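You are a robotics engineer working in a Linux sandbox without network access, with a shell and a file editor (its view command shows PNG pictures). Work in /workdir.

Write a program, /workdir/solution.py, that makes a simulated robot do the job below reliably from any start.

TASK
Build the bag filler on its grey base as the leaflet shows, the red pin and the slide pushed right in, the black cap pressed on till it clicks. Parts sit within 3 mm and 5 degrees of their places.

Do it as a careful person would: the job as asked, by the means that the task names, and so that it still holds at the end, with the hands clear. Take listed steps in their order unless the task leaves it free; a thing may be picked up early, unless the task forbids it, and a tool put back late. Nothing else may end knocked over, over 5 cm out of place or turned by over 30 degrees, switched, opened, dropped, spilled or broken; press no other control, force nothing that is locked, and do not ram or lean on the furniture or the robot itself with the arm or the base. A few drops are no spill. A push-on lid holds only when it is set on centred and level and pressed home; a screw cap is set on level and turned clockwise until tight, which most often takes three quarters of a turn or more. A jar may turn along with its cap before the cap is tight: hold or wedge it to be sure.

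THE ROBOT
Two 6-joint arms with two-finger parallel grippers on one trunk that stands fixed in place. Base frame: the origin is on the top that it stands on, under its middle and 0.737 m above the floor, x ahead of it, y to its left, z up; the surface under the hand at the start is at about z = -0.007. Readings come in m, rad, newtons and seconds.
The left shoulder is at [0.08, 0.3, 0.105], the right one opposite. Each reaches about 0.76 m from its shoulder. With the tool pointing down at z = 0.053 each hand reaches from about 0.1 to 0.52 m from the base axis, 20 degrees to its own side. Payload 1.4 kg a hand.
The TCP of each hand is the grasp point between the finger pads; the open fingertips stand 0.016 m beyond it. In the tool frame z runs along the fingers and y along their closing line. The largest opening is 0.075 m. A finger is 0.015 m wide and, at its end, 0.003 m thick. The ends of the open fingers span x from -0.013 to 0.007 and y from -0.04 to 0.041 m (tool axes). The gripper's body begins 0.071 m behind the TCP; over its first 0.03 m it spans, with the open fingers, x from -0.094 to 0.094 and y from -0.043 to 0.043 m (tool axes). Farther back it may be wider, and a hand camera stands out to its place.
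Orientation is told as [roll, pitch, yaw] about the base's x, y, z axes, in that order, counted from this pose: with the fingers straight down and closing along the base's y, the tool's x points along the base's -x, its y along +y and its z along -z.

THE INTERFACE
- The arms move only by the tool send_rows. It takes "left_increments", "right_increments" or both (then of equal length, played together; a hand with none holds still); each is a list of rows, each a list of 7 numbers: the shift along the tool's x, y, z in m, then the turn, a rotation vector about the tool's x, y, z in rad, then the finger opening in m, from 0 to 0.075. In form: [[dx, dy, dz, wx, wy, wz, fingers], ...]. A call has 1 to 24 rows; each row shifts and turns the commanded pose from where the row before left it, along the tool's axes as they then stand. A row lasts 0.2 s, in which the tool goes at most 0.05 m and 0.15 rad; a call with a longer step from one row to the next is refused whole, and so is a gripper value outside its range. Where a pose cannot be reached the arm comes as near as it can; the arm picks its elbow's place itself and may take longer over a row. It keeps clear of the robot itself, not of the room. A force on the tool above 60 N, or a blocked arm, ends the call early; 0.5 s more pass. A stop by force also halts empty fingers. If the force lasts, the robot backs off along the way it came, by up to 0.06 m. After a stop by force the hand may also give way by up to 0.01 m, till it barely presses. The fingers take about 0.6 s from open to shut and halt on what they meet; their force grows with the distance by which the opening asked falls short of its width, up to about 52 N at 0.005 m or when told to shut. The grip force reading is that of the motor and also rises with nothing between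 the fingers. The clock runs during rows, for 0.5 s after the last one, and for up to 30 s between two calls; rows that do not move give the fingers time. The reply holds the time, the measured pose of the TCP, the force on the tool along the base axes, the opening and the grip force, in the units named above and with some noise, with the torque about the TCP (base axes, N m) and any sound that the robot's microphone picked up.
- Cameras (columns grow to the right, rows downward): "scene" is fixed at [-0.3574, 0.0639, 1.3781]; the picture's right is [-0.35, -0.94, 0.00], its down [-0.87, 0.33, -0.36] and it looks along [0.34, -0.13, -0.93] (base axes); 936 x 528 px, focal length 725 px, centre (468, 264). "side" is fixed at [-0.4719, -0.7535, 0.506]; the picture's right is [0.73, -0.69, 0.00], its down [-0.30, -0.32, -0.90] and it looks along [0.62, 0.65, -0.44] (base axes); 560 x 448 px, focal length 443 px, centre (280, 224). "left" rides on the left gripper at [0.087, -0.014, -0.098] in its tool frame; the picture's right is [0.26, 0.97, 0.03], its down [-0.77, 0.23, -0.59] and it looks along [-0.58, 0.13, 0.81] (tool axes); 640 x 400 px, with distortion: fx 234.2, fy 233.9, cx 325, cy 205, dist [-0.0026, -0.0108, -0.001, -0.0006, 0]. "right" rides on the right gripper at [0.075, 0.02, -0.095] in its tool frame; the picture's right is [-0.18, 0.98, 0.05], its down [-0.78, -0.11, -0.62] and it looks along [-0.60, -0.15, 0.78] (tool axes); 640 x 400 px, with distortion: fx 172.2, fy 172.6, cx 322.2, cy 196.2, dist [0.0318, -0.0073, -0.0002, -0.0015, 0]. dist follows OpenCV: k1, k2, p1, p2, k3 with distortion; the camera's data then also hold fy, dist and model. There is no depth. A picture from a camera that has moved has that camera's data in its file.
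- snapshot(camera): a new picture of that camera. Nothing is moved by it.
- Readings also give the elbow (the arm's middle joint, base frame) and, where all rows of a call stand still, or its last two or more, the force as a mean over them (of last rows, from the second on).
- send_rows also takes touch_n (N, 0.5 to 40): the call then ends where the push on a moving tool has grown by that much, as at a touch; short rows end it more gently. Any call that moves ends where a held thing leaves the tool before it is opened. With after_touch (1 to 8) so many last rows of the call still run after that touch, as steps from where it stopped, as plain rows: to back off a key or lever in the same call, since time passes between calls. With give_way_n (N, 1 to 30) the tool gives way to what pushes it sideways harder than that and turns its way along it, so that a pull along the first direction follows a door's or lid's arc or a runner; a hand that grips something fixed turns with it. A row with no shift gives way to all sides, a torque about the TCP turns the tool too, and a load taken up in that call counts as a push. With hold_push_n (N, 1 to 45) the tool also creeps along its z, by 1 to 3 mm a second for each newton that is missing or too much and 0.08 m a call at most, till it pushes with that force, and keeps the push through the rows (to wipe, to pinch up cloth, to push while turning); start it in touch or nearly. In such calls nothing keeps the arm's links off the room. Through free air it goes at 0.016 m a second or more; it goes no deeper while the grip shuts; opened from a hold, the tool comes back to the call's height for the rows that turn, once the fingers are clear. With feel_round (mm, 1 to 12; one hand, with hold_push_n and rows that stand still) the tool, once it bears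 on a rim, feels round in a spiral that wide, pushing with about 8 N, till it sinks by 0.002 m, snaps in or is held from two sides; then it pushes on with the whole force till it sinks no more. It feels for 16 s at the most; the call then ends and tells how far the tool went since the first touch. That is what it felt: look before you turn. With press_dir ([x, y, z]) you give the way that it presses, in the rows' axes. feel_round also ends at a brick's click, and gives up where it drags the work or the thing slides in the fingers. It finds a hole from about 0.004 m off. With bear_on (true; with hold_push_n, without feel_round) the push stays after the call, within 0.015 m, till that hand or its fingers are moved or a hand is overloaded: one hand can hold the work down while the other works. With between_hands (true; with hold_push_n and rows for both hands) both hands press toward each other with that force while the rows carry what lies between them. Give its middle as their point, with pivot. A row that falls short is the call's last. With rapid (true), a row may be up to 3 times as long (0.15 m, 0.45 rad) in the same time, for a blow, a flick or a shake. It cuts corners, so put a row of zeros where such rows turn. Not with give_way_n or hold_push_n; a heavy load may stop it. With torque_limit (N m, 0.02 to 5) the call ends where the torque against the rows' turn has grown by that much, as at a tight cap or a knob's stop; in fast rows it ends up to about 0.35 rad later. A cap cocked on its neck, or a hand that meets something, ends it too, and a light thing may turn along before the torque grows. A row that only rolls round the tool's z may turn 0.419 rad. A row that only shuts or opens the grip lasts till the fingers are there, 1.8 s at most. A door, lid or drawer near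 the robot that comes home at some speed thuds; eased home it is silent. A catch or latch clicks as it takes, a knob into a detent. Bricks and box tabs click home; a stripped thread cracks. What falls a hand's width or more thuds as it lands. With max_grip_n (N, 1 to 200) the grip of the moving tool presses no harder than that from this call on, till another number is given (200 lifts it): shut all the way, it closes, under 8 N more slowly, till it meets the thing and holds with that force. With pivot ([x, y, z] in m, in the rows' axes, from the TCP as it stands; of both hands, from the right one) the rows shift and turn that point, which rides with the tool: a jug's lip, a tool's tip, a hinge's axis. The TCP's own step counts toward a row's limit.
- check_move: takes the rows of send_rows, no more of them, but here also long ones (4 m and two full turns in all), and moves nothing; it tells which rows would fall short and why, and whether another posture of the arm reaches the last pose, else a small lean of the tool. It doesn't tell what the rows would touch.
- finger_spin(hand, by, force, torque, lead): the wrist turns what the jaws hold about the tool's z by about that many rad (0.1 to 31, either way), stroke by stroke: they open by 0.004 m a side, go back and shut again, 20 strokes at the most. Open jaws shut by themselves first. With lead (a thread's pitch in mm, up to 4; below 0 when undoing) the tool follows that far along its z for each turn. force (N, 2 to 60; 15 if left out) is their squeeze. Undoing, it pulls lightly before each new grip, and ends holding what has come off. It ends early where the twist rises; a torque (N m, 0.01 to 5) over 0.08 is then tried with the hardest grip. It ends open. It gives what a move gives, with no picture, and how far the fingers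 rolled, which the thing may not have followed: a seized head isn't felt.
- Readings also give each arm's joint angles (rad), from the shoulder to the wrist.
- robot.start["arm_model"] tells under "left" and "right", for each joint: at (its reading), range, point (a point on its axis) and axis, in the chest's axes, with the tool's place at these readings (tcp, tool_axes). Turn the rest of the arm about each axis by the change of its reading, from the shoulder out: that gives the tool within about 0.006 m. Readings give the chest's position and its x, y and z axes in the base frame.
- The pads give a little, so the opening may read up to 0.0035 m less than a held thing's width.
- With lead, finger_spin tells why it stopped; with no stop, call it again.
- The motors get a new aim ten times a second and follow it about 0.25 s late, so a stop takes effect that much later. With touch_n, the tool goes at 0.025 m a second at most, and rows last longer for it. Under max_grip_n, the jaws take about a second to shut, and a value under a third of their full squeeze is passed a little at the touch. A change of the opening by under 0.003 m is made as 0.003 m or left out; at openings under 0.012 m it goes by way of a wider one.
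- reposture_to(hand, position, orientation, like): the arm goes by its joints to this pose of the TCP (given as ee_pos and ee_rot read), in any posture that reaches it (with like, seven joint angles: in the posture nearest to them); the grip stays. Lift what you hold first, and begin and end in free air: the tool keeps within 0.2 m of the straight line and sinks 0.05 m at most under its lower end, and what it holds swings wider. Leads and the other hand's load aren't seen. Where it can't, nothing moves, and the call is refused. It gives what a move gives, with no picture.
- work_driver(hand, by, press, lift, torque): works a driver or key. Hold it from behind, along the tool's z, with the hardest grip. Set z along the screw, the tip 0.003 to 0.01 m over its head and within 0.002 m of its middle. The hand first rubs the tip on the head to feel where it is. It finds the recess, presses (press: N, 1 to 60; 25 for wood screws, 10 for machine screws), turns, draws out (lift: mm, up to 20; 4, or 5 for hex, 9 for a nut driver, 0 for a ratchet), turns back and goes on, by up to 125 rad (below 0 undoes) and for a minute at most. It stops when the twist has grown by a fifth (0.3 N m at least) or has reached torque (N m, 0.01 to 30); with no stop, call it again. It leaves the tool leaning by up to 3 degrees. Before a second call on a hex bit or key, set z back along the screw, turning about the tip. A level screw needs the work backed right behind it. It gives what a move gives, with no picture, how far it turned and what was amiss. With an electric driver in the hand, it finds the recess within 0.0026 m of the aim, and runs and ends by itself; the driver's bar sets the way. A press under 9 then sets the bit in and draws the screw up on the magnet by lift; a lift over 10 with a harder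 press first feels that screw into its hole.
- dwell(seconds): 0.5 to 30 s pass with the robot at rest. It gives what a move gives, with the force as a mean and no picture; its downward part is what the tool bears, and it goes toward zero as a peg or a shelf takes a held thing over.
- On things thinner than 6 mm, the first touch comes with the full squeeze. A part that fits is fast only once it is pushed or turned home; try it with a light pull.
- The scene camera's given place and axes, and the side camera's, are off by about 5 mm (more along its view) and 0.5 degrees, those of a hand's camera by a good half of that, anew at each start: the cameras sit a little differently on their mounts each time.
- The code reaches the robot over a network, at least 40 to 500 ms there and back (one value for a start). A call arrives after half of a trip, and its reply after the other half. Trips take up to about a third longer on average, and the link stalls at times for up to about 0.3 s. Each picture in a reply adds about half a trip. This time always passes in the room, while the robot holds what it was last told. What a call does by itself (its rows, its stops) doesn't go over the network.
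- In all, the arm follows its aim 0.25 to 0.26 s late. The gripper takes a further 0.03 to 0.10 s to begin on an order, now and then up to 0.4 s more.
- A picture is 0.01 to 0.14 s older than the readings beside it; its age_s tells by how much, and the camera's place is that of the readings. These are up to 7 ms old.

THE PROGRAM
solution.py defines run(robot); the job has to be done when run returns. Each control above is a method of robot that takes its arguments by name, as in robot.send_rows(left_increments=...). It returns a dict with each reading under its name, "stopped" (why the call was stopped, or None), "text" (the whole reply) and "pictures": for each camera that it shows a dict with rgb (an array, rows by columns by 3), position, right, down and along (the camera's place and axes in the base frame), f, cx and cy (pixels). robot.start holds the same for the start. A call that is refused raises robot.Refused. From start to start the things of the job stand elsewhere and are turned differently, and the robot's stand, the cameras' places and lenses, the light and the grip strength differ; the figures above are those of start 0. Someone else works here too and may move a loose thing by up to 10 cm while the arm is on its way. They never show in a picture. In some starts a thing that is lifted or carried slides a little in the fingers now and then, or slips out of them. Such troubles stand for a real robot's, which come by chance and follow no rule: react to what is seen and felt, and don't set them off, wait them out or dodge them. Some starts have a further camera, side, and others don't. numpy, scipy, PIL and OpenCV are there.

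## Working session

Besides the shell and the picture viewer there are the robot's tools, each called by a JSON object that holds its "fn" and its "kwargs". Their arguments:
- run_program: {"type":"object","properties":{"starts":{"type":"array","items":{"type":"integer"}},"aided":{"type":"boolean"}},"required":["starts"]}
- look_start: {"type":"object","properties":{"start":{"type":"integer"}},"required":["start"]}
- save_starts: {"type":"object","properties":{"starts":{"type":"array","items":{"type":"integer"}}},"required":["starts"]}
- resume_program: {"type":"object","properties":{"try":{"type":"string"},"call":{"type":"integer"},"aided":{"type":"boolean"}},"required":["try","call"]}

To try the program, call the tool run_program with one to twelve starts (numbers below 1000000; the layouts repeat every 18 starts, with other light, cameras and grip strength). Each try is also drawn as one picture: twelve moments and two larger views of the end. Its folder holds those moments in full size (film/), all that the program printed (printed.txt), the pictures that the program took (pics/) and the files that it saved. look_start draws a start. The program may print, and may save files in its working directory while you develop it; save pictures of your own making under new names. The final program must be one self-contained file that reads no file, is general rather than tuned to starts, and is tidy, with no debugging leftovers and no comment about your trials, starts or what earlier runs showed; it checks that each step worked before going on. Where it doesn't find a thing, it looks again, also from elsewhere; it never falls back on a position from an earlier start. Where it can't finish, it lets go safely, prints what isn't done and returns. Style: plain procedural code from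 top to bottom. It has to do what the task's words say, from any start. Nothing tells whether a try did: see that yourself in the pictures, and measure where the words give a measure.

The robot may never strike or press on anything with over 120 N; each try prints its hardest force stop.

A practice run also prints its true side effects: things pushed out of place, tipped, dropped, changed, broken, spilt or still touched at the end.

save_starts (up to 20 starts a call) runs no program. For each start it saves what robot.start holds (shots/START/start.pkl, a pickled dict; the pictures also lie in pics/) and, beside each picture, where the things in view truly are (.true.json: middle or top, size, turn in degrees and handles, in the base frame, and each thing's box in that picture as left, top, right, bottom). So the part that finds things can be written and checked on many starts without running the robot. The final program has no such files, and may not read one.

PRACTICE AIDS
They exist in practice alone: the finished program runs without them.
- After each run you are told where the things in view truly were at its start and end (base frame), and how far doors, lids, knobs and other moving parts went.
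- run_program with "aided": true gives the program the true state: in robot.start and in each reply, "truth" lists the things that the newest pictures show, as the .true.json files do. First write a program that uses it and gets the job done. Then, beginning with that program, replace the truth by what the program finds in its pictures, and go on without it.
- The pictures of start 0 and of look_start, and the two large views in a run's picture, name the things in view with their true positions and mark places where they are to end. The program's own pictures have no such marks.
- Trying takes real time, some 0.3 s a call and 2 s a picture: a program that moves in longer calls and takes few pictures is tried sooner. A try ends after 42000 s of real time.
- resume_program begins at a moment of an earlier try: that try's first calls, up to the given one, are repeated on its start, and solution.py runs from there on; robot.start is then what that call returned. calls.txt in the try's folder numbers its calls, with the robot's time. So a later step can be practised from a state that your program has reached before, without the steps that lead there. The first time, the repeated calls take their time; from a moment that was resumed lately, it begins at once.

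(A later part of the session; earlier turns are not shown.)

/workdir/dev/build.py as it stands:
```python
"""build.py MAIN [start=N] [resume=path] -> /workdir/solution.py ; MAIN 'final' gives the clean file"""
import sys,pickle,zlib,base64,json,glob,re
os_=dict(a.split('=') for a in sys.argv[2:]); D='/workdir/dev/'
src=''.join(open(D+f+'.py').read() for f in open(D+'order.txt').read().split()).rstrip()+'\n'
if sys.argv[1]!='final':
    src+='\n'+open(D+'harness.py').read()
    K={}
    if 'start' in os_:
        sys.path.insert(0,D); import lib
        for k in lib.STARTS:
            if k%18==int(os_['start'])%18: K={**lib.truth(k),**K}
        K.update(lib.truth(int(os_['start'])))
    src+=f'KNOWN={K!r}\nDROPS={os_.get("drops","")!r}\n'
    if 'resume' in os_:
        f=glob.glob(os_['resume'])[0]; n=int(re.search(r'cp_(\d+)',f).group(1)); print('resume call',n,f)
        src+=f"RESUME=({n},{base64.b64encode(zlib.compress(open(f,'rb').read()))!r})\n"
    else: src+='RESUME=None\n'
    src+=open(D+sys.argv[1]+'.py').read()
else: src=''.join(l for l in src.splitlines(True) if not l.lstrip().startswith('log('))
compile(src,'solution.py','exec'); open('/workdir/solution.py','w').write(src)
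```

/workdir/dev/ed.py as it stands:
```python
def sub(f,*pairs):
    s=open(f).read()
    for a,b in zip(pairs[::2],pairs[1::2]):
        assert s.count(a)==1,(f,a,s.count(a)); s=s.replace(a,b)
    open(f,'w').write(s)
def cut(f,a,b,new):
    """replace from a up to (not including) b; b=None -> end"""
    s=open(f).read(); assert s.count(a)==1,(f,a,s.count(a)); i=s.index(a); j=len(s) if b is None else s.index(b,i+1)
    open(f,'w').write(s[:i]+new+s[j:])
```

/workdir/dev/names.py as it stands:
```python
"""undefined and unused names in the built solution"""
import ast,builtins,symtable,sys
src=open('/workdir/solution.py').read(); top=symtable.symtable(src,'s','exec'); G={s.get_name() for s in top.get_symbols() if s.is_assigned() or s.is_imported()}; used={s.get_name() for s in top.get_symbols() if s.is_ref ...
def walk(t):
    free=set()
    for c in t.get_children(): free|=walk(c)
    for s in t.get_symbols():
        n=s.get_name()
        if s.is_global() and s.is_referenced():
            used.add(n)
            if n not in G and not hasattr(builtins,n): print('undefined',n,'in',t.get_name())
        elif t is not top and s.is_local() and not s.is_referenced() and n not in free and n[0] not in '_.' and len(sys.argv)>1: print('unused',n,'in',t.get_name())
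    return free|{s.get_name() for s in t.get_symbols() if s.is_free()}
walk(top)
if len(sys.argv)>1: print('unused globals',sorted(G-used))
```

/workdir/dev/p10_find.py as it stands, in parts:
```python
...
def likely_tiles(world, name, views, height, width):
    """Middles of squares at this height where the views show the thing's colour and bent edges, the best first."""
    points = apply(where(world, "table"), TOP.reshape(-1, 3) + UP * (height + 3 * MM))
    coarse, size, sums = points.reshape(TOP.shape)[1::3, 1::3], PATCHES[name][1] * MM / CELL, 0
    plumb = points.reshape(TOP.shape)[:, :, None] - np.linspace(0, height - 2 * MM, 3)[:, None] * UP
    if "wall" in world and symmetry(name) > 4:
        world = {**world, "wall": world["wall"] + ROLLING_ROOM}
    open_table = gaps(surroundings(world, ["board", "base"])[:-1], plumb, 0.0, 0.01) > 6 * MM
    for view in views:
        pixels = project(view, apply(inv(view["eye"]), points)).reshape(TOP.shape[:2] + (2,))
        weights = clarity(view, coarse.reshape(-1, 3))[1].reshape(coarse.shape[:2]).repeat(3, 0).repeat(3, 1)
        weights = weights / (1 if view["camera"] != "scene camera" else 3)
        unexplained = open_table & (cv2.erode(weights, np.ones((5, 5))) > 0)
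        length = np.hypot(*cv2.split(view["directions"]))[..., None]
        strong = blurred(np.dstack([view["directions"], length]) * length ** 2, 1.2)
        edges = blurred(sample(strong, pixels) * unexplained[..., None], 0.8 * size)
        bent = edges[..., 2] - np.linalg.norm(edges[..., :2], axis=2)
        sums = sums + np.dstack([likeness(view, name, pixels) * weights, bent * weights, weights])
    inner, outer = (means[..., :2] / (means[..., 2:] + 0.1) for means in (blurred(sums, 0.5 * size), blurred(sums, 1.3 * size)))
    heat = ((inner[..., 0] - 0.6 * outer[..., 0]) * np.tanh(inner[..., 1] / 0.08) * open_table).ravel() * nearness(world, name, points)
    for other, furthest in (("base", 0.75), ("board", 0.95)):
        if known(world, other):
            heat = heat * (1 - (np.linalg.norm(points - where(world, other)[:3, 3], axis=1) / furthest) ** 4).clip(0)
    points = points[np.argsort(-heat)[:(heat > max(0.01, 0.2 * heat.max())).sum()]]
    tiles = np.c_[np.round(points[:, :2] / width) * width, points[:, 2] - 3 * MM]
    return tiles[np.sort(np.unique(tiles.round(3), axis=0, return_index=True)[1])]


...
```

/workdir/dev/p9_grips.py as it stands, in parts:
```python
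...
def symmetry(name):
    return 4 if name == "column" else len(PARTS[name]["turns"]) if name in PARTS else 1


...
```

View /workdir/v/a.png

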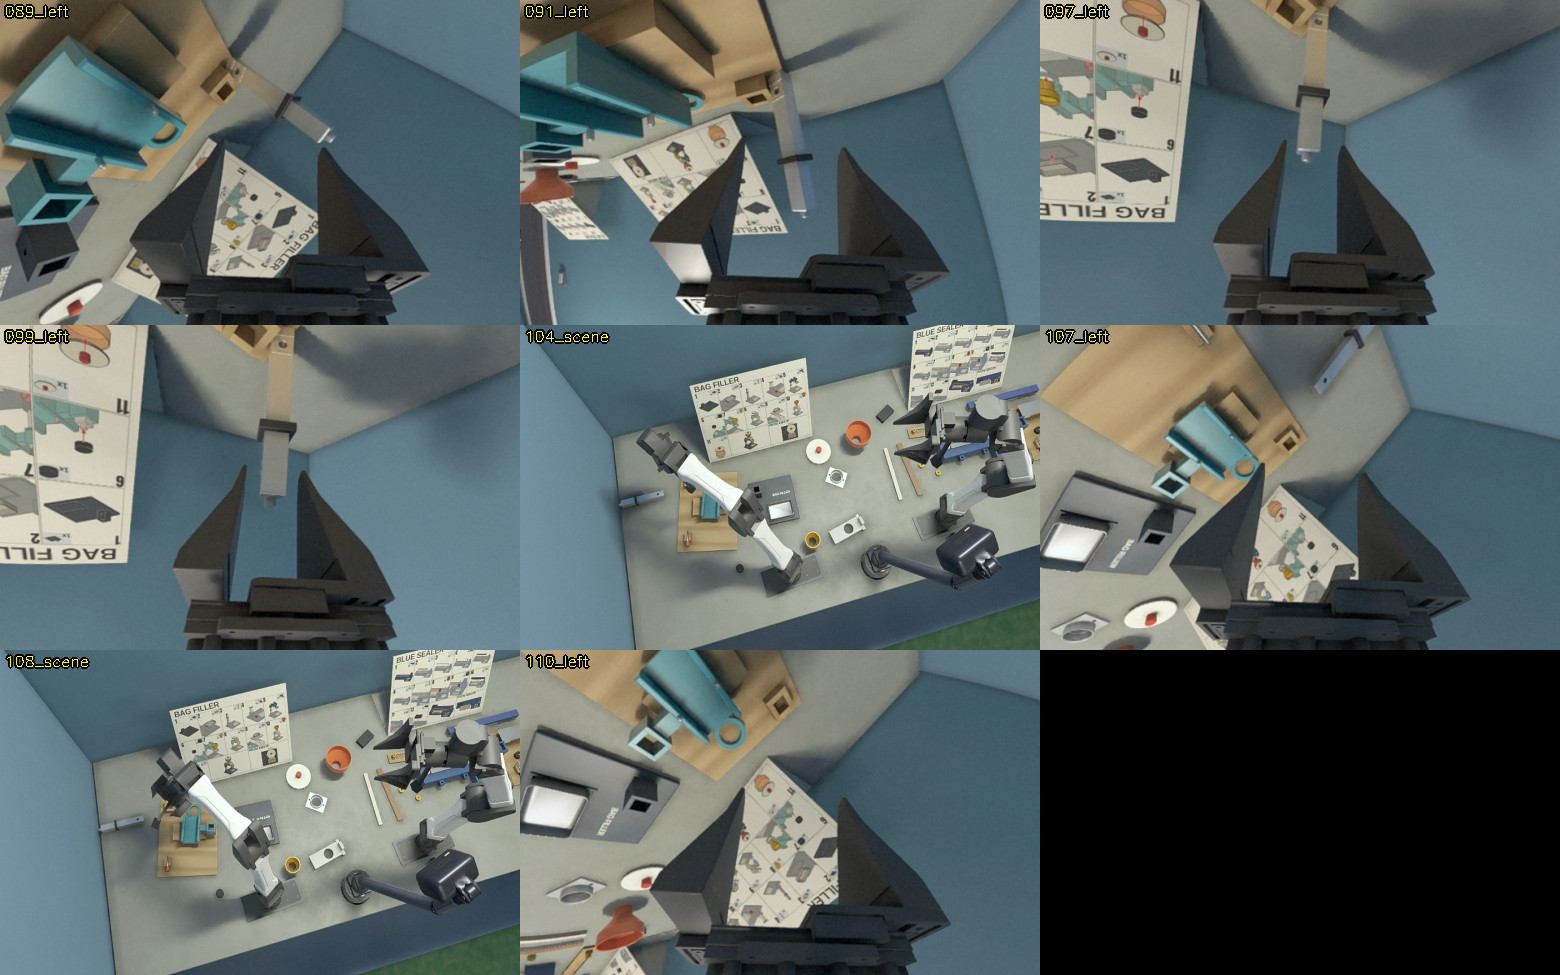

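```bash
cd /workdir/dev; cat p6_room.py; cat replay.py; grep -n "^def " lib.py; cat harness.py | head -120
```

```text
# ---------------------------------------------------------------- room to move

def balls(radius, centres):
    return np.c_[np.array(centres, float), np.full(len(centres), radius)] * MM


LINK_BALLS = {1: balls(52, [(0, 0, z) for z in range(130, 280, 45)]),
              2: balls(48, [(x, 0, 55) for x in range(0, 250, 49)]),
              3: balls(46, [(35, 0, 10), (74, 0, 0), (74, 0, 50), (20, 0, 45)])}
PALM_BALLS = np.vstack([balls(20, [(x, y, -71) for x in (-80, -56, -32, -8) for y in (-27, 0, 27)]),
                        balls(36, [(-44, 0, z) for z in (-105, -130, -155)])])
BAY = solid([box(-900, -500, -900, 500, -50, 900), box(-900, 1200, 105, 500, -50, 900),
             box(590, 1200, -125, 105, -50, 280)], plain=True, spacing=100)
TABLE = solid([box(-2000, 2000, -2000, 2000, -500, 0)], plain=True, spacing=500)


def hand_balls(world, hand, opening):
    """Balls that cover the gripper and its camera, in the tool's frame."""
    camera = apply(world["mount"][hand], np.array([(-4, 6, -18), (-4, 6, -3)]) * MM) / MM
    fingers = [FINGER[side]["skin"] / MM + [0, side * opening / MM / 2, 0] for side in FINGER]
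    stalk = np.linspace(camera[0], (-11, 0, -135), 8)[1:]
    return np.vstack([PALM_BALLS, balls(16, camera), balls(11, stalk), balls(0, np.vstack(fingers))])


def held_by(world, hand):
    return next((name for name in BODY if world["parent"][name] == hand), None)


def wall_offset(world):
    """How far the side wall of the leaflet's bay must lie beyond its nearest possible place.

    It is well beyond all things as they are laid out, and just beyond those that get near it later."""
    ends = [(body["radius"] if "wall" in world and body["radius"] < 0.09 else 0.09)
            - apply(inv(where(world, "leaflet")) @ pose, body["middle"])[0] for body, pose in placed(world) + STAND]
    return max(world.get("wall", 0.0), max(ends) - 0.5)


def surroundings(world, leave_out=()):
    """All that stands still, as (body, pose); the table comes last."""
    things = placed(world, list(leave_out) + [held_by(world, hand) for hand in HANDS]) + STAND
    if known(world, "leaflet"):
        things.append((BAY, where(world, "leaflet") @ shift(-wall_offset(world), 0, 0)))
    return things + [(TABLE, where(world, "table"))]


def arm_at(world, hand, pose, opening=0.075):
    """The arm's links, elbow, camera and gripper as they are with the tool in this pose."""
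    links = link_poses(root(world, hand), joints_for(root(world, hand), pose))
    return [*zip(ARM_LINKS, links), (ELBOW, links[2]), (CAMERA, pose @ world["mount"][hand]), *gripper(pose, opening)]


def other_arm(world, hand):
    other = OTHER[hand]
    held = [(BODY[name], where(world, name)) for name in BODY if world["parent"][name] == other]
    return arm_at(world, other, where(world, other), world["opening"][other]) + held


def gaps(things, points, radii, far=0.05):
    """For each set of balls, the least gap to the things, up to far."""
    flat, reach = points.reshape(-1, 3), np.broadcast_to(radii, points.shape[:-1]).ravel()
    result, squares = np.full(len(flat), far), np.einsum("ij,ij->i", flat, flat)
    for body, pose in things:
        middle = apply(pose, body["middle"])
        near = np.flatnonzero(squares - 2 * flat @ middle + middle @ middle < (body["radius"] + reach + far) ** 2)
        for some in (near[batch] for batch in batches(len(near), 20000)):
            result[some] = np.minimum(result[some], distance(body, apply(inv(pose), flat[some])) - reach[some])
    return result.reshape(points.shape[:-1]).min(-1)


def headroom(world, hand, joints, carried):
    """For each row of joint angles, how high the balls are over the tallest thing whose place is in doubt."""
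    tops = [BODY[name]["corners"][:, 2].max() for name in world["doubtful"]]
    if "base" in world["doubtful"]:
        tops += [apply(inv(where(world, "base")) @ where(world, name), BODY[name]["corners"])[:, 2].max() for name in world["built"]]
    lowest = (apply(tool_pose(root(world, hand), joints), carried[:, :3])[..., 2] - carried[:, 3]).min(1)
    return lowest - where(world, "table")[2, 3] - max(tops, default=0.0)


def shoulder_room(world, hand, joints, carried):
    """For each row of joint angles, the least gap between the balls and the zones round the arms' feet and shoulders
    that the robot keeps out of. Each zone is what lies within a radius of a box. The wrist keeps off the swing's axis."""
    links = link_poses(ROOT[hand], joints - joint_error(world, hand))
    zones = [(links[0], (8, 0, -3), (0, 27, 0), 41), (links[1], (0, 0, 22), (0, 0, 22), 51),
             (links[1], (0, 0, 132), (0, 0, 132), 42), (ROOT[OTHER[hand]], (0, 0, 0), (15, 15, 0), 55)]
    zones += [(ROOT[side], (0, 0, -63), (11, 85, 0), 35) for side in HANDS]
    result = (inv(links[0]) @ links[4])[:, None, 0, 3] - 0.05
    for pose, middle, half, radius in zones:
        beyond = np.maximum(np.abs(apply(inv(pose) @ links[-1], carried[:, :3]) / MM - middle) - half, 0)
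        result = np.minimum(result, (np.sqrt(np.einsum("...i,...i", beyond, beyond)) - radius) * MM - carried[:, 3])
    return result.min(1)


def room(world, hand, joints, carried, things):
    """For each row of joint angles, the least gap between the things and the arm with the balls that it carries."""
    links, sets = link_poses(root(world, hand), joints), {**LINK_BALLS, -1: carried}
    points = np.concatenate([apply(links[i], some[:, :3]) for i, some in sets.items()], 1)
    radii = np.concatenate([some[:, 3] for some in sets.values()])
    return np.minimum(gaps(things, points, radii), shoulder_room(world, hand, joints, carried))


def carried_by(world, hand, opening):
    carried, held = hand_balls(world, hand, opening), held_by(world, hand)
    if held:
        carried = np.vstack([carried, balls(0, apply(world["value"][held], BODY[held]["skin"]) / MM)])
    return carried


def reachable(world, hand, joints, spare=0.0):
    return joint_room(joints - joint_error(world, hand)) > spare


def densely(start, end, step=0.02):
    return np.linspace(start, end, int(np.abs(end - start).max() / step) + 2)


def shortest_way(nodes, passable):
    """The nodes along the shortest passable way from the first node to the second one, or None."""
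    lengths, checked = np.linalg.norm((nodes[:, None] - nodes) * [1, 1, 1, 0.6, 0.6, 0.3], axis=2) ** 1.3 + 0.1, set()
    for _ in range(120):
        before, way = dijkstra(lengths, indices=1, return_predecessors=True)[1], [0]
        while before[way[-1]] >= 0:
            way.append(before[way[-1]])
        if way[-1] != 1:
            break
        for a, b in zip(way, way[1:]):
            if (a, b) not in checked and not passable(densely(nodes[a], nodes[b], 0.04)[1:]).all():
                lengths[a, b] = lengths[b, a] = np.inf
                break
            checked.add((a, b))
        else:
            return nodes[way]
    return None


def route(world, hand, goal):
    """Corners of a free way, in joint angles, from where the arm is to the goal; None if none is found.

    The way may be as tight as its ends are, and has to widen with the distance from them."""
    ends = np.array([true_joints(world, hand), goal])
    carried, things = carried_by(world, hand, world["opening"][hand]), surroundings(world) + other_arm(world, hand)
    tight, low = room(world, hand, ends, carried, things), headroom(world, hand, ends, carried)

    def free(joints):
        offsets = tool_pose(root(world, hand), joints)[:, None] - tool_pose(root(world, hand), ends)
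        wider = slope * np.linalg.norm(offsets * [0.07, 0.07, 0.07, 1], axis=(2, 3))
        gap, height = (np.maximum(tight, 0) + wider).min(1), (low + 2 * wider).min(1)
        return ((room(world, hand, joints, carried, things) > np.minimum(gap - 2.5 * MM, 0.018))
                & (headroom(world, hand, joints, carried) > np.minimum(height - 2.5 * MM, 0.038)))

    for width, slope in ((0.5, 0.25), (1.0, 0.15), (1.5, 0.06)) if tight[1] > -2.5 * MM else ():
        if free(densely(*ends, 0.04)[1:]).all():
            return ends
        share = np.clip(world["dice"].uniform(-0.4, 1.4, (160, 1)), 0, 1)
        detour = world["dice"].normal([0, -0.3, -0.15, 0.1, 0, 0], [0.2, 0.3, 0.3, 0.3, 0.2, 0.2], (160, 6))
        nodes = ends[0] + share * (ends[1] - ends[0]) + width * detour * world["dice"].uniform(0.3, 1, (160, 1))
        nodes = nodes[reachable(world, hand, nodes, 0.05)]
        corners = shortest_way(np.vstack([ends, nodes[free(nodes)]]), free)
        if corners is not None:
            return corners
    return None


"""replay.py RUN : replays the survey of a run from its saved pictures (needs shots/START)"""
exec(open('/workdir/dev/lib.py').read())
np.set_printoptions(linewidth=220, formatter={'float': lambda x: f'{x:.1f}'})
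class Replay:
    def __init__(s,r):
        s.dir=run_dir(r); s.n=int(s.dir.split('start')[-1]); s.start=Stub(s.n).start if s.n in STARTS else {'pictures':{}}
        s.files=[f for f in sorted(glob.glob(s.dir+'/pics/*.png'))]
        for f in s.files:
            if '/000_' in f: s.start['pictures'][f[:-4].split('_')[-1]]=s.load(f)
        s.files=[f for f in s.files if '/000_' not in f]
        s.T=truth(s.n)
        if s.n not in STARTS:
            M=pickle.load(open(sorted(glob.glob(s.dir+'/cp_*'))[0],'rb'))['mount']
            for h in HANDS:
                p=view_of(s.start['pictures'][h])['pose']@inv(M[h])
                s.start.update({h+'_ee_pos':p[:3,3],h+'_ee_rot':Rotation.from_matrix(p[:3,:3]@np.diag([-1,1,-1])).as_euler('xyz'),h+'_opening':0.0752})
            for k,name,kw,rep in pickle.load(open(s.dir+'/log.pkl','rb'))[:30][::-1]:
                ts=rep.get('truth') or []; ts=ts['things'] if isinstance(ts,dict) else ts
                s.T.update({n:t for t in ts for n,k in TRUE.items() if k==t['name']})
    def load(s,f): return {**json.load(open(f[:-3]+'json')),'rgb':cv2.imread(f)[...,::-1].copy()}
    def next_hand(s): return next(f for f in s.files if 'scene' not in f)[:-4].split('_')[-1]
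    def snapshot(s,camera):
        f=next(f for f in s.files if camera in f.split('/')[-1]); s.last=f.split('/')[-1][:5]
        if camera!='scene' or f==s.files[0]: s.files=s.files[s.files.index(f)+1:]
        return {'pictures':{camera:s.load(f)}}
travel=rise=park=lambda *a,**k:True
def look_at(world,*a,**k): return see(world,world['robot'].next_hand())
_see,_rec,_find,_fit,_ff=see,recognise,find,fit,fit_fingers
S={'mute':0,'m':[]}
def see(world,c): v=_see(world,c); v['id']=world['robot'].last; return v
def fit(*a): m,f=_fit(*a); S['m'].append(m); return m,f
def err(w,n):
    t=w['robot'].T.get(n); return (apply(where(w,n),BODY[n]['middle'])-t['centre'])*1e3 if t and known(w,n) else ''
def arms(w): return ' '.join(str(np.degrees(w['value'][h+' error'])) for h in HANDS)+f" table {w['value']['table'][2,3]*1e3:.1f}"
def fit_fingers(w,v,h): S['m']=[]; _ff(w,v,h); print('fingers',h,S['m'],between(w['mount'][h],w['value'][h+' camera'])*U)
def recognise(w,views,names,others=()):
    S['m']=[]; ok=_rec(w,views,names,others)
    if not S['mute']: print(' see',[v['id'] for v in views],names[0]+'+'*(len(names)-1),np.array(S['m'])*100,ok,err(w,names[0]),arms(w),flush=True)
    return ok
def find(w,n,*a,**k):
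    S['mute']=1; q=_find(w,n,*a,**k); S['mute']=0; print('find',n,f'{q:.2f}',err(w,n),arms(w),flush=True); return q
if __name__=='__main__' and len(sys.argv)>1:
    w=new_world(Replay(sys.argv[1])); print(survey(w))
    for h in HANDS: print(h,between(w['mount'][h],w['value'][h+' camera'])*U, between(ROOT[h],w['value'][h+' root'])*U)
6:def truth(s):
11:def true_pose(n,t):
18:def tile(ims,w):
22:def draw(world,view,names,px=360,centre=None,size=None,label='',dots=True):
36:def true_world(s):
49:def plot(series,w=420,h=300,xl=None,yl=None,label=''):
56:def run_dir(r): return sorted(glob.glob(f'/workdir/runs/{r}*'))[0]
57:def load_view(r,i):
59:def load_fits(r):
64:def show(r,items,px=400,cols=4,dots=True):
72:def load_survey(s):
76:def joint_log(r):
90:def joint_read(rep,h):
92:def load_cp(r,label):
95:def reads_at(r,n):
97:def log(*a): print(*a)
98:def truth_at(r,c,n):
# ======================================================== DEV HARNESS
import pickle as _pk, time as _time, base64 as _b64, zlib as _zl, sys as _sys
np.set_printoptions(linewidth=220, formatter={'float': lambda x: f'{x:.1f}'})
U = np.array([1e3] * 3 + [57.3] * 3)
TRUE={'base':'filler base','dish':'spill dish','column':'filler column','pin':'red locking pin','head':'filler head','cap':'column cap','spout':'bag spout','slide':'portion slide','cover':'slide cover','hopper':'cracker hopper','lid':'hopper lid','board':'filler parts board','leaflet':'filler leaflet'}
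DEV = {"calls": 0, "log": [], "fits": [], "pics": 0, "truth": {}, "file": None, "t0": _time.time()}
def log(*a):
    if DEV["file"] is None: DEV["file"] = open("log.txt", "w")
    print(f'[{DEV["calls"]}]', *a, file=DEV["file"], flush=True)
class Logged:
    def __init__(s, robot): s.robot, s.start, s.Refused = robot, robot.start, robot.Refused
    def __getattr__(s, name):
        def call(**kw):
            r = getattr(s.robot, name)(**kw); DEV["calls"] += 1
            if name == "snapshot": DEV["pics"] += 1
            if r.get("truth"):
                ts = r["truth"]["things"] if isinstance(r["truth"], dict) else r["truth"]
                if name == "snapshot": DEV["truth"] = {n: t for t in ts for n, k in TRUE.items() if k == t["name"]}
            extra = [l for l in r["text"].split("\n") if l.strip() and "joints allow" not in l and not l.startswith(("left_", "right_", "clock", "chest", "stops so far"))] if name != "snapshot" else []
            if extra and not DEV.get("quiet"): log("   ", name, {k: v for k, v in kw.items() if "increments" not in k}, " | ".join(extra)[:400])
            DEV["log"].append((DEV["calls"], name, kw, {k: v for k, v in r.items() if k != "pictures"}))
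            return r
        return call
def bare(world): return {k: v for k, v in world.items() if k != "robot"}
def checkpoint(world, label):
    _pk.dump(bare(world), open(f'cp_{DEV["calls"]:04d}_{label}.pkl', "wb")); log("== checkpoint", label, f'{_time.time() - DEV["t0"]:.0f}s')
def restored(robot):
    world = _pk.loads(_zl.decompress(_b64.b64decode(RESUME[1]))); world["robot"] = robot; world["fallen"] = world["fallen"] if isinstance(world.get("fallen"), dict) else {}; world.setdefault("wall", wall_offset(world)); DEV["calls"] = RESUME[0]
    robot.start = {**robot.start, "pictures": {h: robot.robot.snapshot(camera=h)["pictures"][h] for h in HANDS}}; DEV["calls"] += 2; return world
def true_pose(n, t):
    R = turn(2, np.radians(t['yaw']))
    if n == 'pin': R = R @ turn(0, -np.pi / 2)
    return shift(t['centre']) @ R @ shift(-BODY[n]['middle'])
def off_truth(world, n):
    t = DEV["truth"].get(n)
    if t is None or not known(world, n): return ""
    p = where(world, n); yaw = np.degrees(np.arctan2(p[1, 0], p[0, 0]))
    return f'err {(apply(p, BODY[n]["middle"]) - t["centre"]) * 1e3} yaw {(yaw - t["yaw"] + 45) % 90 - 45:.1f} tilt {np.degrees(np.arccos(np.clip(p[2, 2], -1, 1))):.1f}/{t["tilt"]}'
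_see, _fit, _view_of = see, fit, view_of
def view_of(p): return {**_view_of(p), "rgb": p["rgb"]}
def see(world, camera):
    view = _see(world, camera); view["id"] = DEV["calls"]
    if not DEV.get("nopics"):
        _pk.dump({**view, "rgb": view["rgb"].astype("u1"), "tone": None}, open(f'view_{view["id"]:04d}.pkl', "wb"))
    del view["rgb"]
    return view
_rec = recognise
def small(w): return {k: (dict(w[k]) if isinstance(w[k], dict) else w[k].astype("f4") if k == "cov" else w[k]) for k in ("value", "parent", "read", "opening", "mount", "cov")}
def fit(world, view, shapes):
    match, fitted = _fit(world, view, shapes); DEV.setdefault("m", []).append(match); return match, fitted
def recognise(world, views, names, others=(), **kw):
    before = small(world); was = where(world, names[0]); DEV["m"] = []; ok = _rec(world, views, names, others, **kw)
    if not DEV.get("mute"):
        with open("fits.pkl", "ab") as f:
            for v in views: _pk.dump((v.get("id"), names, max(DEV["m"]), before, {k: v for k, v in small(world).items() if k != "cov"}, DEV["truth"]), f)
        ms = " ".join("/".join(f"{m * 100:.0f}" for m in DEV["m"][i:i + len(views)]) for i in range(0, len(DEV["m"]), len(views)))
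        if not (DEV.get("brief") and ok and names[0] == "base"): log(" see", ",".join(v["camera"][0] + str(v.get("id")) for v in views), names[0] + "+" * (len(names) - 1), ms, "moved" if ok else "NOT SEEN", between(was, where(world, names[0])) * U, off_truth(world, names[0]))
    return ok
def finish():
    _pk.dump(DEV["log"], open("log.pkl", "wb")); log("end", f'{_time.time() - DEV["t0"]:.0f}s', DEV["pics"], "pics")
def from_truth(world):
    ts = world["robot"].start["truth"]; ts = ts["things"] if isinstance(ts, dict) else ts
    T = {n: t for t in ts for n, k in TRUE.items() if k == t["name"]}; T = {**KNOWN, **T}
    z = T["base"]["foot_top_z"][0]; d = spread(5, 5, .3, .2, .2, 2)
    for n, t in T.items():
        p = shift(0, 0, -z) @ true_pose(n, t)
        if n in ("board", "leaflet") or abs(p[2, 3]) < 0.002: p[2, 3] = 0
        believe(world, n, "table", nudged(p, world["dice"].normal(0, 1, 6) * spread(3, 3, 0, 0, 0, 1)), d)
def state(w,h,label,ref=None):
    r=w['reply']; log(label,'pos',between(ref,w['read'][h])*U if ref is not None else '', 'lead',np.degrees(lead(w,h)),'F',np.array(r.get(h+'_mean force',r[h+'_wrist_force'])))
def off_goal(w,n):
    g=goal_of(w,n); b=where(w,'base')[:3,:3]; d=between(g,where(w,n)); return np.r_[d[:3]@b,d[3:]@b]*U
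def calibrate(w):
    for h in HANDS: fit_fingers(w,{**view_of(w['robot'].start['pictures'][h]),'camera':h+' camera'},h)
    for h in HANDS: park(w,h)
    for h in HANDS:
        for side in ((0,HANDS[h],1.5),(-1,0,0.8),(0,0,1)):
            v=look_at(w,[h],outline_of(w,'base'),[side],0.24); recognise(w,[v],['base'])
        log(h,np.degrees(w['value'][h+' error']),w['value']['table'][2,3]*1e3)
        park(w,h)
```

```bash
cd /workdir/dev; cp -r bak15 bak16 2>/dev/null; cp p*.py bak16/; cp ../solution.py bak16/final_050.py; cat p9_grips.py; cat m6.py; cat judge.py | head -40
```

```text
# ---------------------------------------------------------------- where each part goes and how it may be held

def about_z(count):
    return turn(2, np.arange(count) * 2 * np.pi / count)


def grips(point, heading, width, most, cost=0.0, best=0, axes=np.eye(4)):
    """Ways to pinch a point (mm), closing along a heading in the xy plane of the axes, tilted by up to most degrees."""
    level = shift(np.array(point) * MM) @ axes @ turn(2, np.radians(heading - 90)) @ turn(1, np.pi)
    return [{"pose": level @ turn(2, flip) @ turn(1, np.radians(tilt)) @ shift(0, 0, -depth * MM), "width": width * MM,
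             "opening": min(75, width + spare) * MM, "cost": cost + extra + ((abs(tilt) - best) / 45) ** 2}
            for flip in (0, np.pi) for tilt in range(-most, most + 1, 8)
            for depth, spare, extra in ((8, 22, 0), (8, 13, 0.2), (11, 10, 0.7))]


def place(parent, origin, depth, symmetry, holds, axes=np.eye(4), way=UP, tip=0, lean=0, reach=0,
          sides=((1, 1, 0), (1, -1, 0), (-1, 1, 0), (-1, -1, 0)), push=((0, 0, 0), DOWN, 0), shorts=(0,)):
    """A part's pose on its parent and how it gets there; mm, degrees and newtons.

    It comes in against the way, over the depth. Its leading end lies at the height tip and enters leaning toward one
    of the sides, where its edge has that reach (below 0 for a sleeve). It is let go short of its place, by as little of
    the shorts as there is room for, and then pushed home: at a point, in a direction and with a force."""
    return {"parent": parent, "pose": shift(np.array(origin) * MM) @ axes, "depth": depth * MM, "way": np.array(way),
            "turns": about_z(symmetry), "grips": sum(holds, []), "tip": UP * tip * MM, "lean": np.radians(lean),
            "reach": reach * MM, "sides": unit(np.array(sides, float)), "button": np.array(push[0]) * MM,
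            "push": np.array(push[1], float), "force": push[2], "shorts": shift(-np.outer(shorts, push[1]) * MM)}


PARTS = {
    "dish": place("base", (20, -42, 12), 3.3, 2, [grips((x, 0, 15), 90, 56, 48, abs(x) / 40) for x in (0, -22, 22)]
                  + [grips((44.5, 0, 15), 0, 1, 48, 1.2), grips((0, 27.5, 15), 90, 1, 48, 1.2)], lean=4, reach=48),
    "column": place("base", (-55, 35, 12), 48, 2,
                    [grips((0, 0, 132), heading, 20, 80, best=25) for heading in (0, 90)]
                    + [grips((0, 0, z), heading, 20, 96, cost, 60) for z, cost in ((80, 0.3), (68, 0.6)) for heading in (0, 90)],
                    lean=6, reach=14),
    "pin": place("base", (-55, 3.7, 34), 39, 36,
                 [grips((0, 0, z), 0, 18, 72, cost, 25, turn(0, np.pi / 2)) for z, cost in ((6, 0), (3, 0.2))]
                 + [grips((0, 0, 27), 90, 54, 0, 2, 0, turn(0, np.pi / 2))],
                 turn(0, -np.pi / 2), (0, -1, 0), tip=54, push=((0, 0, 0), UP, 3), shorts=(3, 6, 9, 12, 16, 20)),
    "head": place("column", (0, 0, 85), 51, 1,
                  [grips((0, 0, 62), 0, 30.8, 48, 1.5), grips((0, 0, 48), 90, 30.8, 56, 2)]
                  + [grips((x, y, 45), 0, 7.7, 48, cost) for x, y, cost in ((46.5, -27, 0), (46.5, 27, 1), (104.2, -20, 0.5))],
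                  tip=22.2, lean=6, reach=-14),
    "cap": place("column", (0, 0, 158), 10, 24, [grips((0, 0, 12), 90, 28, 48)], lean=6, reach=-6,
                 push=((0, 0, 14), DOWN, 48)),
    "spout": place("head", (75.3, -77.2, -27), 34, 24, [grips((0, 0, 46), 90, 54, 56)], lean=3, reach=16),
    "slide": place("head", (75.3, 0.6, 31.8), 20.7, 1, [grips((0, -51, 33), 90, 11, 48), grips((0, -51, 33), 0, 26.6, 48, 0.5)],
                   lean=4, reach=24, sides=((1, 0, 0), (-1, 0, 0)), push=((0, -57, 25), (0, 1, 0), 3), shorts=(5,)),
    "cover": place("head", (75.3, 0, 54.2), 10.3, 2, [grips((0, 0, 17.5), heading, 47.2, 48) for heading in range(0, 180, 20)]),
    "hopper": place("cover", (0, 0, 5.1), 17, 24, [grips((46.6, 0, 76), 0, 3, 56)], lean=3, reach=20),
    "lid": place("hopper", (0, 0, 77.7), 6.3, 24, [grips((0, 0, 22), 90, 20, 48)], lean=2, reach=43),
}
TURNING_GRIPS = {name: sum([grips(*pinch, 180, 1, 120) for pinch in pinches], []) for name, pinches in {
    "dish": [((0, 0, 7), 90, 56)], "head": [((0, 0, 35), 90, 30.8), ((104.2, 0, 42), 0, 7.7)], "cap": [((0, 0, 4), 90, 28)],
    "spout": [((0, 0, 12), 90, 32)], "slide": [((0, -10, 8), 0, 48.4), ((0, -51, 33), 90, 11)],
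    "cover": [((0, 0, 2), 90, 60), ((0, 0, 15), 0, 47.2)], "hopper": [((0, 0, 10), 90, 40.4)], "lid": [((0, 0, 20), 90, 20)]}.items()}
RETREAT = shift(np.outer([0, 0.015, 0.045], DOWN))
BACK = RETREAT[-1]
HOVER = 0.02


def symmetry(name):
    return 4 if name == "column" else len(PARTS[name]["turns"]) if name in PARTS else 1


def rest_poses(name):
    """The ways in which the thing can lie on a level top, the upright one first."""
    body = BODY[name]
    if name not in PARTS:
        return [np.eye(4)]
    middle, downs = body["inside"].mean(0), [DOWN]
    faces = ConvexHull(body["corners"]).equations
    heights = -faces @ np.r_[middle, 1]
    for down, height in sorted(zip(faces[:, :3], heights), key=lambda face: face[1]):
        rocked = unit(down + 0.15 * unit(np.cross(down, np.random.default_rng(0).normal(size=(40, 3)))))
        steady_there = (((body["corners"] - middle) @ rocked.T).max(0) > height - 0.25 * MM).all()
        if steady_there and (apply(about_z(symmetry(name)), np.array(downs)) @ down).max() < 0.97:
            downs.append(down)
    poses = [pose_of(Rotation.align_vectors([DOWN], [down])[0].as_matrix()) for down in downs]
    return [shift(0, 0, -apply(pose, body["corners"])[:, 2].min()) @ pose for pose in poses]


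def goal_of(world, name):
    """Where the part belongs; a parent that is not built yet counts as built."""
    parent = PARTS[name]["parent"]
    below = where(world, parent) if parent in world["built"] else goal_of(world, parent)
    return below @ PARTS[name]["pose"]


def way_out(world, name):
    return where(world, "base")[:3, :3] @ PARTS[name]["way"]


def entries(world, name):
    """The poses in which the part may be let go at its place, the lifts that take it out of there, and their costs."""
    part, goal, way = PARTS[name], goal_of(world, name), way_out(world, name)
    poses = goal @ part["shorts"]
    out = (poses - goal)[:, :3, 3] @ way
    return poses, np.outer(part["depth"] - out + HOVER, way), (out / 0.011) ** 3


def usable_grips(world, hand, name):
    """The grips in which nothing but the pads touches the part; there are further ones for a part that has tipped over.

    They cost more where the fingers pass close by it, and where the camera misses what lies before its leading end."""
    part, body, result = PARTS[name], [(BODY[name], np.eye(4))], []
    view, before = view_of(world["robot"].start["pictures"][hand]), part["tip"] - 0.025 * part["way"] @ part["pose"][:3, :3]
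    for grip in part["grips"] + (TURNING_GRIPS.get(name, []) if where(world, name)[2, 2] < 0.5 else []):
        shut, wide = (hand_balls(world, hand, opening) for opening in (grip["width"] + 5 * MM, grip["opening"]))
        beside = gaps(body, apply(grip["pose"] @ RETREAT, wide[:, :3]), wide[:, 3]).min()
        clear = gaps(body, apply(grip["pose"], shut[:, :3]), shut[:, 3])
        if beside > MM and clear > 0.3 * MM:
            sees = in_picture(view, project(view, apply(inv(grip["pose"] @ world["mount"][hand]), [before])))[0]
            extra = shortage(beside, 6 * MM) + 4 * shortage(clear, 1.5 * MM) + 1.2 * (not sees)
            result.append({**grip, "hand": hand, "cost": grip["cost"] + extra})
    return result


def shortage(gap, ample):
    return np.maximum(1 - gap / ample, 0) ** 2


def failure_costs(world, hand, tools):
    """A cost for tool poses that are like those at which something has failed."""
    return sum(2.5 * np.exp(-2 * (((tools - pose) * [1, 1, 1, 15]) ** 2).sum((1, 2))) for pose in world["failed"][hand])


def tool_costs(world, grip, tools, lifts, things, spare, margin):
    """What it costs to work at each tool pose, and to draw back or to lift from there; inf without reach or room."""
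    hand, stages = grip["hand"], np.concatenate([tools @ RETREAT[:, None], [shift(lifts) @ tools, tools]])
    joints = joints_for(root(world, hand), stages)
    slack, strain = joint_room(joints - joint_error(world, hand)).min(0), (joints[0] / [4, 3, 9, 9, 1.5, 3.5]) ** 2
    free = np.tile(np.where(slack > spare, 1.0, -1.0), (len(stages), 1))
    wide, shut = (hand_balls(world, hand, grip[key]) for key in ("opening", "width"))
    for stage in (0, 2, 3, 1, 4):
        left = free.min(0) > margin
        if left.any():
            free[stage, left] = room(world, hand, joints[stage, left], wide if stage < len(RETREAT) else shut, things)
    costs = (strain.sum(1) + 3 * np.maximum(0.25 - slack, 0) + shortage(free[1::2].min(0), 0.012)
             + 1.5 * shortage(free.min(0), 0.005) + 4 * (free.min(0) < MM) + failure_costs(world, hand, tools))
    return np.where(free.min(0) > margin, costs, np.inf)


def work_costs(world, name, holds, poses, lifts, spare=0.08, margin=MM):
    """What it costs to hold the part at the poses and move it by their lifts; by grip, pose and symmetric turn."""
    things, turns = surroundings(world, [name]), PARTS[name]["turns"]
    costs, kinds = np.zeros((len(holds), len(poses), len(turns))), [(grip["hand"], grip["opening"]) for grip in holds]
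    for kind in set(kinds):
        alike = [i for i in range(len(holds)) if kinds[i] == kind]
        for some in np.array_split(alike, min(len(alike), costs[alike].size // 1500 + 1)):
            tools = poses[:, None] @ turns @ np.array([holds[i]["pose"] for i in some])[:, None, None]
            moves = np.broadcast_to(np.reshape(lifts, (-1, 1, 3)), tools.shape[:3] + (3,))
            costs[some] = tool_costs(world, holds[some[0]], tools.reshape(-1, 4, 4), moves.reshape(-1, 3), things,
                                     spare, margin).reshape(tools.shape[:3])
    return costs


def free_spots(world, name, any_side=False):
    """Some poses in which the part can be set down on free table within reach, on its handiest side or on any."""
    body, things, rests, result = BODY[name], surroundings(world, [name])[:-1], rest_poses(name), []
    spots = np.array([(x, y, 0) for x in np.arange(0.14, 0.57, 0.03) for y in np.arange(-0.21, 0.61, 0.03)])
    spots = spots[(spots[:, 1] > world["rightmost"]) & (np.linalg.norm(np.abs(spots) - shoulder("left"), axis=1) < 0.52)]
    for rest in rests if any_side else [rests[name in ("head", "pin")]]:
        poses = shift(spots)[:, None] @ about_z(12) @ shift(-apply(rest, body["middle"]) * [1, 1, 0]) @ rest
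        poses = where(world, "table") @ world["dice"].permutation(poses.reshape(-1, 4, 4))
        skin = apply(rest, np.vstack([body["skin"], body["inside"][:200]]))
        footprint = apply(inv(rest), thinned(np.vstack([skin, skin * [1, 1, 0]]), 0.015))
        free = gaps(things, apply(poses, footprint), 0.0, 0.025)
        result.append(poses[np.argsort(-free)[:min(120, (free > 0.016).sum())]])
    return np.concatenate(result) @ world["dice"].choice(about_z(symmetry(name)), sum(map(len, result)))


def detour_costs(world, name, holds, taking, giving, spots, shun):
    """By grip and spot, the cost of setting the part down there and taking it on to its place with one or two new grips."""
    count, prices = min(120, 900 // len(PARTS[name]["turns"])), np.array([grip["cost"] for grip in holds])
    some = np.unique([np.argsort(np.minimum(costs, 99) + world["dice"].uniform(0, 1.5, len(holds)))[:count] for costs in (taking, giving)])
    there = np.full((len(holds), len(spots)), np.inf)
    there[some] = work_costs(world, name, [holds[i] for i in some], spots, UP * 0.04).min(2) + 1.5
    for _ in range(2):
        onward = (there + giving[:, None]).min(0)
        giving = np.minimum(giving, (there + onward).min(1) + prices + 2)
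    for point in shun:
        onward += 30 * shortage(np.linalg.norm(apply(spots, BODY[name]["corners"]) - point, axis=2).min(1), 0.15)
    return taking[:, None] + there + onward


def plan_carry(world, name, shun=()):
    """The best way to take the part to its place, or to a spot from which a new grip can take it on.

    With points to shun, it is always a spot, far from them. Gives the cost, which is inf where there is no way, the
    grip, the symmetric turn of the part that goes with it, and the spot if there is one."""
    holds = [grip for hand in HANDS for grip in usable_grips(world, hand, name)]
    prices, (poses, lifts, outs) = np.array([grip["cost"] for grip in holds]), entries(world, name)
    lift = UP * 0.05 if world["parent"][name] == "table" else lifts[0]
    here = work_costs(world, name, holds, where(world, name)[None], lift, 0.06, -4 * MM)[:, 0]
    taking = here.min(1) + prices
    endwise = [abs(PARTS[name]["way"] @ (PARTS[name]["pose"] @ grip["pose"])[:3, 1]) > 0.9 for grip in holds]
    for spare in (0.08, 0.045, 0.015):
        giving = 1.5 * ((work_costs(world, name, holds, poses, lifts, spare).min(2) + outs).min(1) + prices)
        giving[endwise] = np.inf
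        if np.isfinite(giving.min()):
            break
    best = (here.min(1) + giving).argmin()
    cost, stop = np.inf if len(shun) else here[best].min() + giving[best], []
    for any_side, extra in ((False, 3.5), (True, 10)):
        spots = free_spots(world, name, any_side) if cost > taking.min() + giving.min() + extra else []
        totals = detour_costs(world, name, holds, taking, giving, spots, shun) if len(spots) else np.array(np.inf)
        totals = totals + any_side * WEIGHT.get(name, 0)
        if totals.min() < cost:
            cost, best, stop = totals.min(), totals.min(1).argmin(), spots[[totals.min(0).argmin()]]
    return {"cost": cost, "hand": holds[best]["hand"], "grip": holds[best], "lift": lift, "spots": stop,
            "twist": PARTS[name]["turns"][here[best].argmin()]}


def destination(world, name, plan, poses, lifts, prices=0):
    """The best of the poses for letting go of the part as it is now held, or None. Turns the part's frame to suit."""
    grip = {**plan["grip"], "pose": inv(world["value"][name])}
    costs = work_costs(world, name, [grip], poses, lifts, 0.01, -1.5 * MM)[0] + np.reshape(prices, (-1, 1))
    pose, twist = np.unravel_index(costs.argmin(), costs.shape)
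    if not np.isfinite(costs.min()):
        return None
    world["value"][name] = world["value"][name] @ inv(PARTS[name]["turns"][twist])
    return poses[pose]


_run, _build_in, _survey, _new_world, _find, _locate, _find_hole = run, build_in, survey, new_world, find, locate, find_hole
def build_in(world, name):
    if name in world["built"]: return True
    checkpoint(world, name)
    if name == DEV.get("until"): raise SystemExit
    return _build_in(world, name)
def survey(world):
    if RESUME:
        for h in HANDS:
            if held_by(world, h): let_go(world, h, 0.033)
        return []
    r = _survey(world); log("survey", r, [np.degrees(world["value"][h + " error"]) for h in HANDS], world["value"]["table"][2, 3] * 1e3); return r
def new_world(robot):
    DEV["world"] = restored(robot) if RESUME else _new_world(robot); return DEV["world"]
def find(world, name, *a, **k):
    m = DEV.get("mute"); DEV["mute"] = 1; t = _time.time(); q = _find(world, name, *a, **k); DEV["mute"] = m
    log(" find", name, f"{q:.2f} {_time.time() - t:.0f}s", where(world, name)[:3, 3] * 1e3); return q
def locate(world, name, *a):
    r = _locate(world, name, *a)
    if not r: log(" locate FAILED", name)
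    return r
def find_hole(world):
    r = _find_hole(world); log(" hole", r); return r
def run(robot):
    try:
        _run(Logged(robot))
    except BaseException:
        import traceback; log(traceback.format_exc()); print("CRASH")
    for c in robot.start["pictures"]:
        if c not in HANDS: Logged(robot).snapshot(camera=c)
    checkpoint(DEV["world"], "end"); finish()
_send = send
def send(world, hand, aims):
    name = held_by(world, hand); plan = DEV.get("drops", {}).get(name)
    if plan:
        if plan[0] < len(aims):
            k = plan.pop(0) + 1
            if _send(world, hand, aims[:k]): return "stopped"
            log("DROP", name, (where(world, name) - goal_of(world, name))[:3, 3] * 1e3)
            world["robot"].send_rows(**{hand + "_increments": [[0] * 6 + [min(0.075, world["opening"][hand] + 0.016)]] * 2})
            _send(world, hand, np.array([world["aim"][hand]] * 3)); aims = aims[k - 1:]
        else: plan[0] -= len(aims)
    return _send(world, hand, aims)
_run2 = run
def run(robot):
    dice = np.random.default_rng(1 if RESUME else int(abs(robot.start["pictures"]["scene"]["position"][0]) * 1e6))
    DEV["drops"] = {n: [int(dice.integers(8, 34)) for _ in range(DROPS.split(",").count(n))] for n in PARTS}
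    _run2(robot)
"""judge.py 'NNN*': last true poses of the parts against their places, in the base's frame"""
from lib import *
N={v:k for k,v in TRUE.items()}
def goal(n): return np.eye(4) if n=='base' else goal(PARTS[n]['parent'])@PARTS[n]['pose']
for d in sorted(sum([glob.glob(f'/workdir/runs/{r}') for r in sys.argv[1:]],[])):
    if not os.path.exists(d+'/log.pkl'): print(d,'no log'); continue
    L=pickle.load(open(d+'/log.pkl','rb')); last={}
    for n,name,kw,rep in L:
        if name!='snapshot' or not rep.get('truth'): continue
        ts=rep['truth']['things'] if isinstance(rep['truth'],dict) else rep['truth']; T={N[t['name']]:t for t in ts if t['name'] in N}
        if 'base' not in T: continue
        B=true_pose('base',T['base'])
        for k,t in T.items():
            if k in PARTS: last[k]=np.r_[(apply(inv(B),t['centre'])-apply(goal(k),BODY[k]['middle']))*1e3,((t['yaw']-T['base']['yaw']+90)%180-90)*(len(PARTS[k]['turns'])<4),t['tilt']*(k!='pin')]
    last={k:v-np.r_[last.get(PARTS[k]['parent'],v*0)[:3],0,0] for k,v in last.items()}
    if 'pin' in last: last['pin'][1]+=1.1
    bad=[k for k in PARTS if k not in last or np.linalg.norm(last[k][:3])>2.9 or np.abs(last[k][3:]).max()>4]
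    print(d.split('/')[-1],len(L),'calls','OK' if not bad else 'BAD',' '.join(f"{k[:3]}{np.linalg.norm(last[k][:3]):.1f}" for k in PARTS if k not in bad),*[f'{k}{last[k].round().astype(int).tolist() if k in last else None}' for k in bad[:3]])
```

```bash
cd /workdir/dev; python3 - <<'E'
from ed import sub
sub('p10_find.py','if "wall" in world and symmetry(name) > 4:','if "wall" in world and (symmetry(name) > 4 or name in world["fallen"]):')
E
grep -n '"fallen"' p*.py | cut -c1-190; python3 build.py m6; python3 names.py
```

```text
p10_find.py:100:    if name not in world["fallen"]:
p10_find.py:102:    return 0.5 + 0.5 * np.exp(-(np.linalg.norm(points[..., :2] - world["fallen"][name], axis=-1) / 0.22) ** 4)
p10_find.py:110:    if "wall" in world and (symmetry(name) > 4 or name in world["fallen"]):
p10_find.py:195:    tilt = 12 if name in world["fallen"] else {"head": 7, "pin": 3, "column": 1}.get(name, 0.3) + 4 * (abs(pose[2, 2]) < 0.99)
p10_find.py:245:        tumbled = name in world["fallen"] and name not in ALIKE_UPSIDE_DOWN
p10b_survey.py:21:    slack = spread(6, 6, 3, 8, 8, 5) if name in world["fallen"] else spread(6, 6, 1, 1, 1, 5)
p4_world.py:22:             "failed": {hand: [] for hand in HANDS}, "fallen": {}, "clicked": False, "dice": np.random.default_rng(0)}
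p7_move.py:24:    world["fallen"][name] = where(world, name)[:2, 3]
undefined lead in state
```

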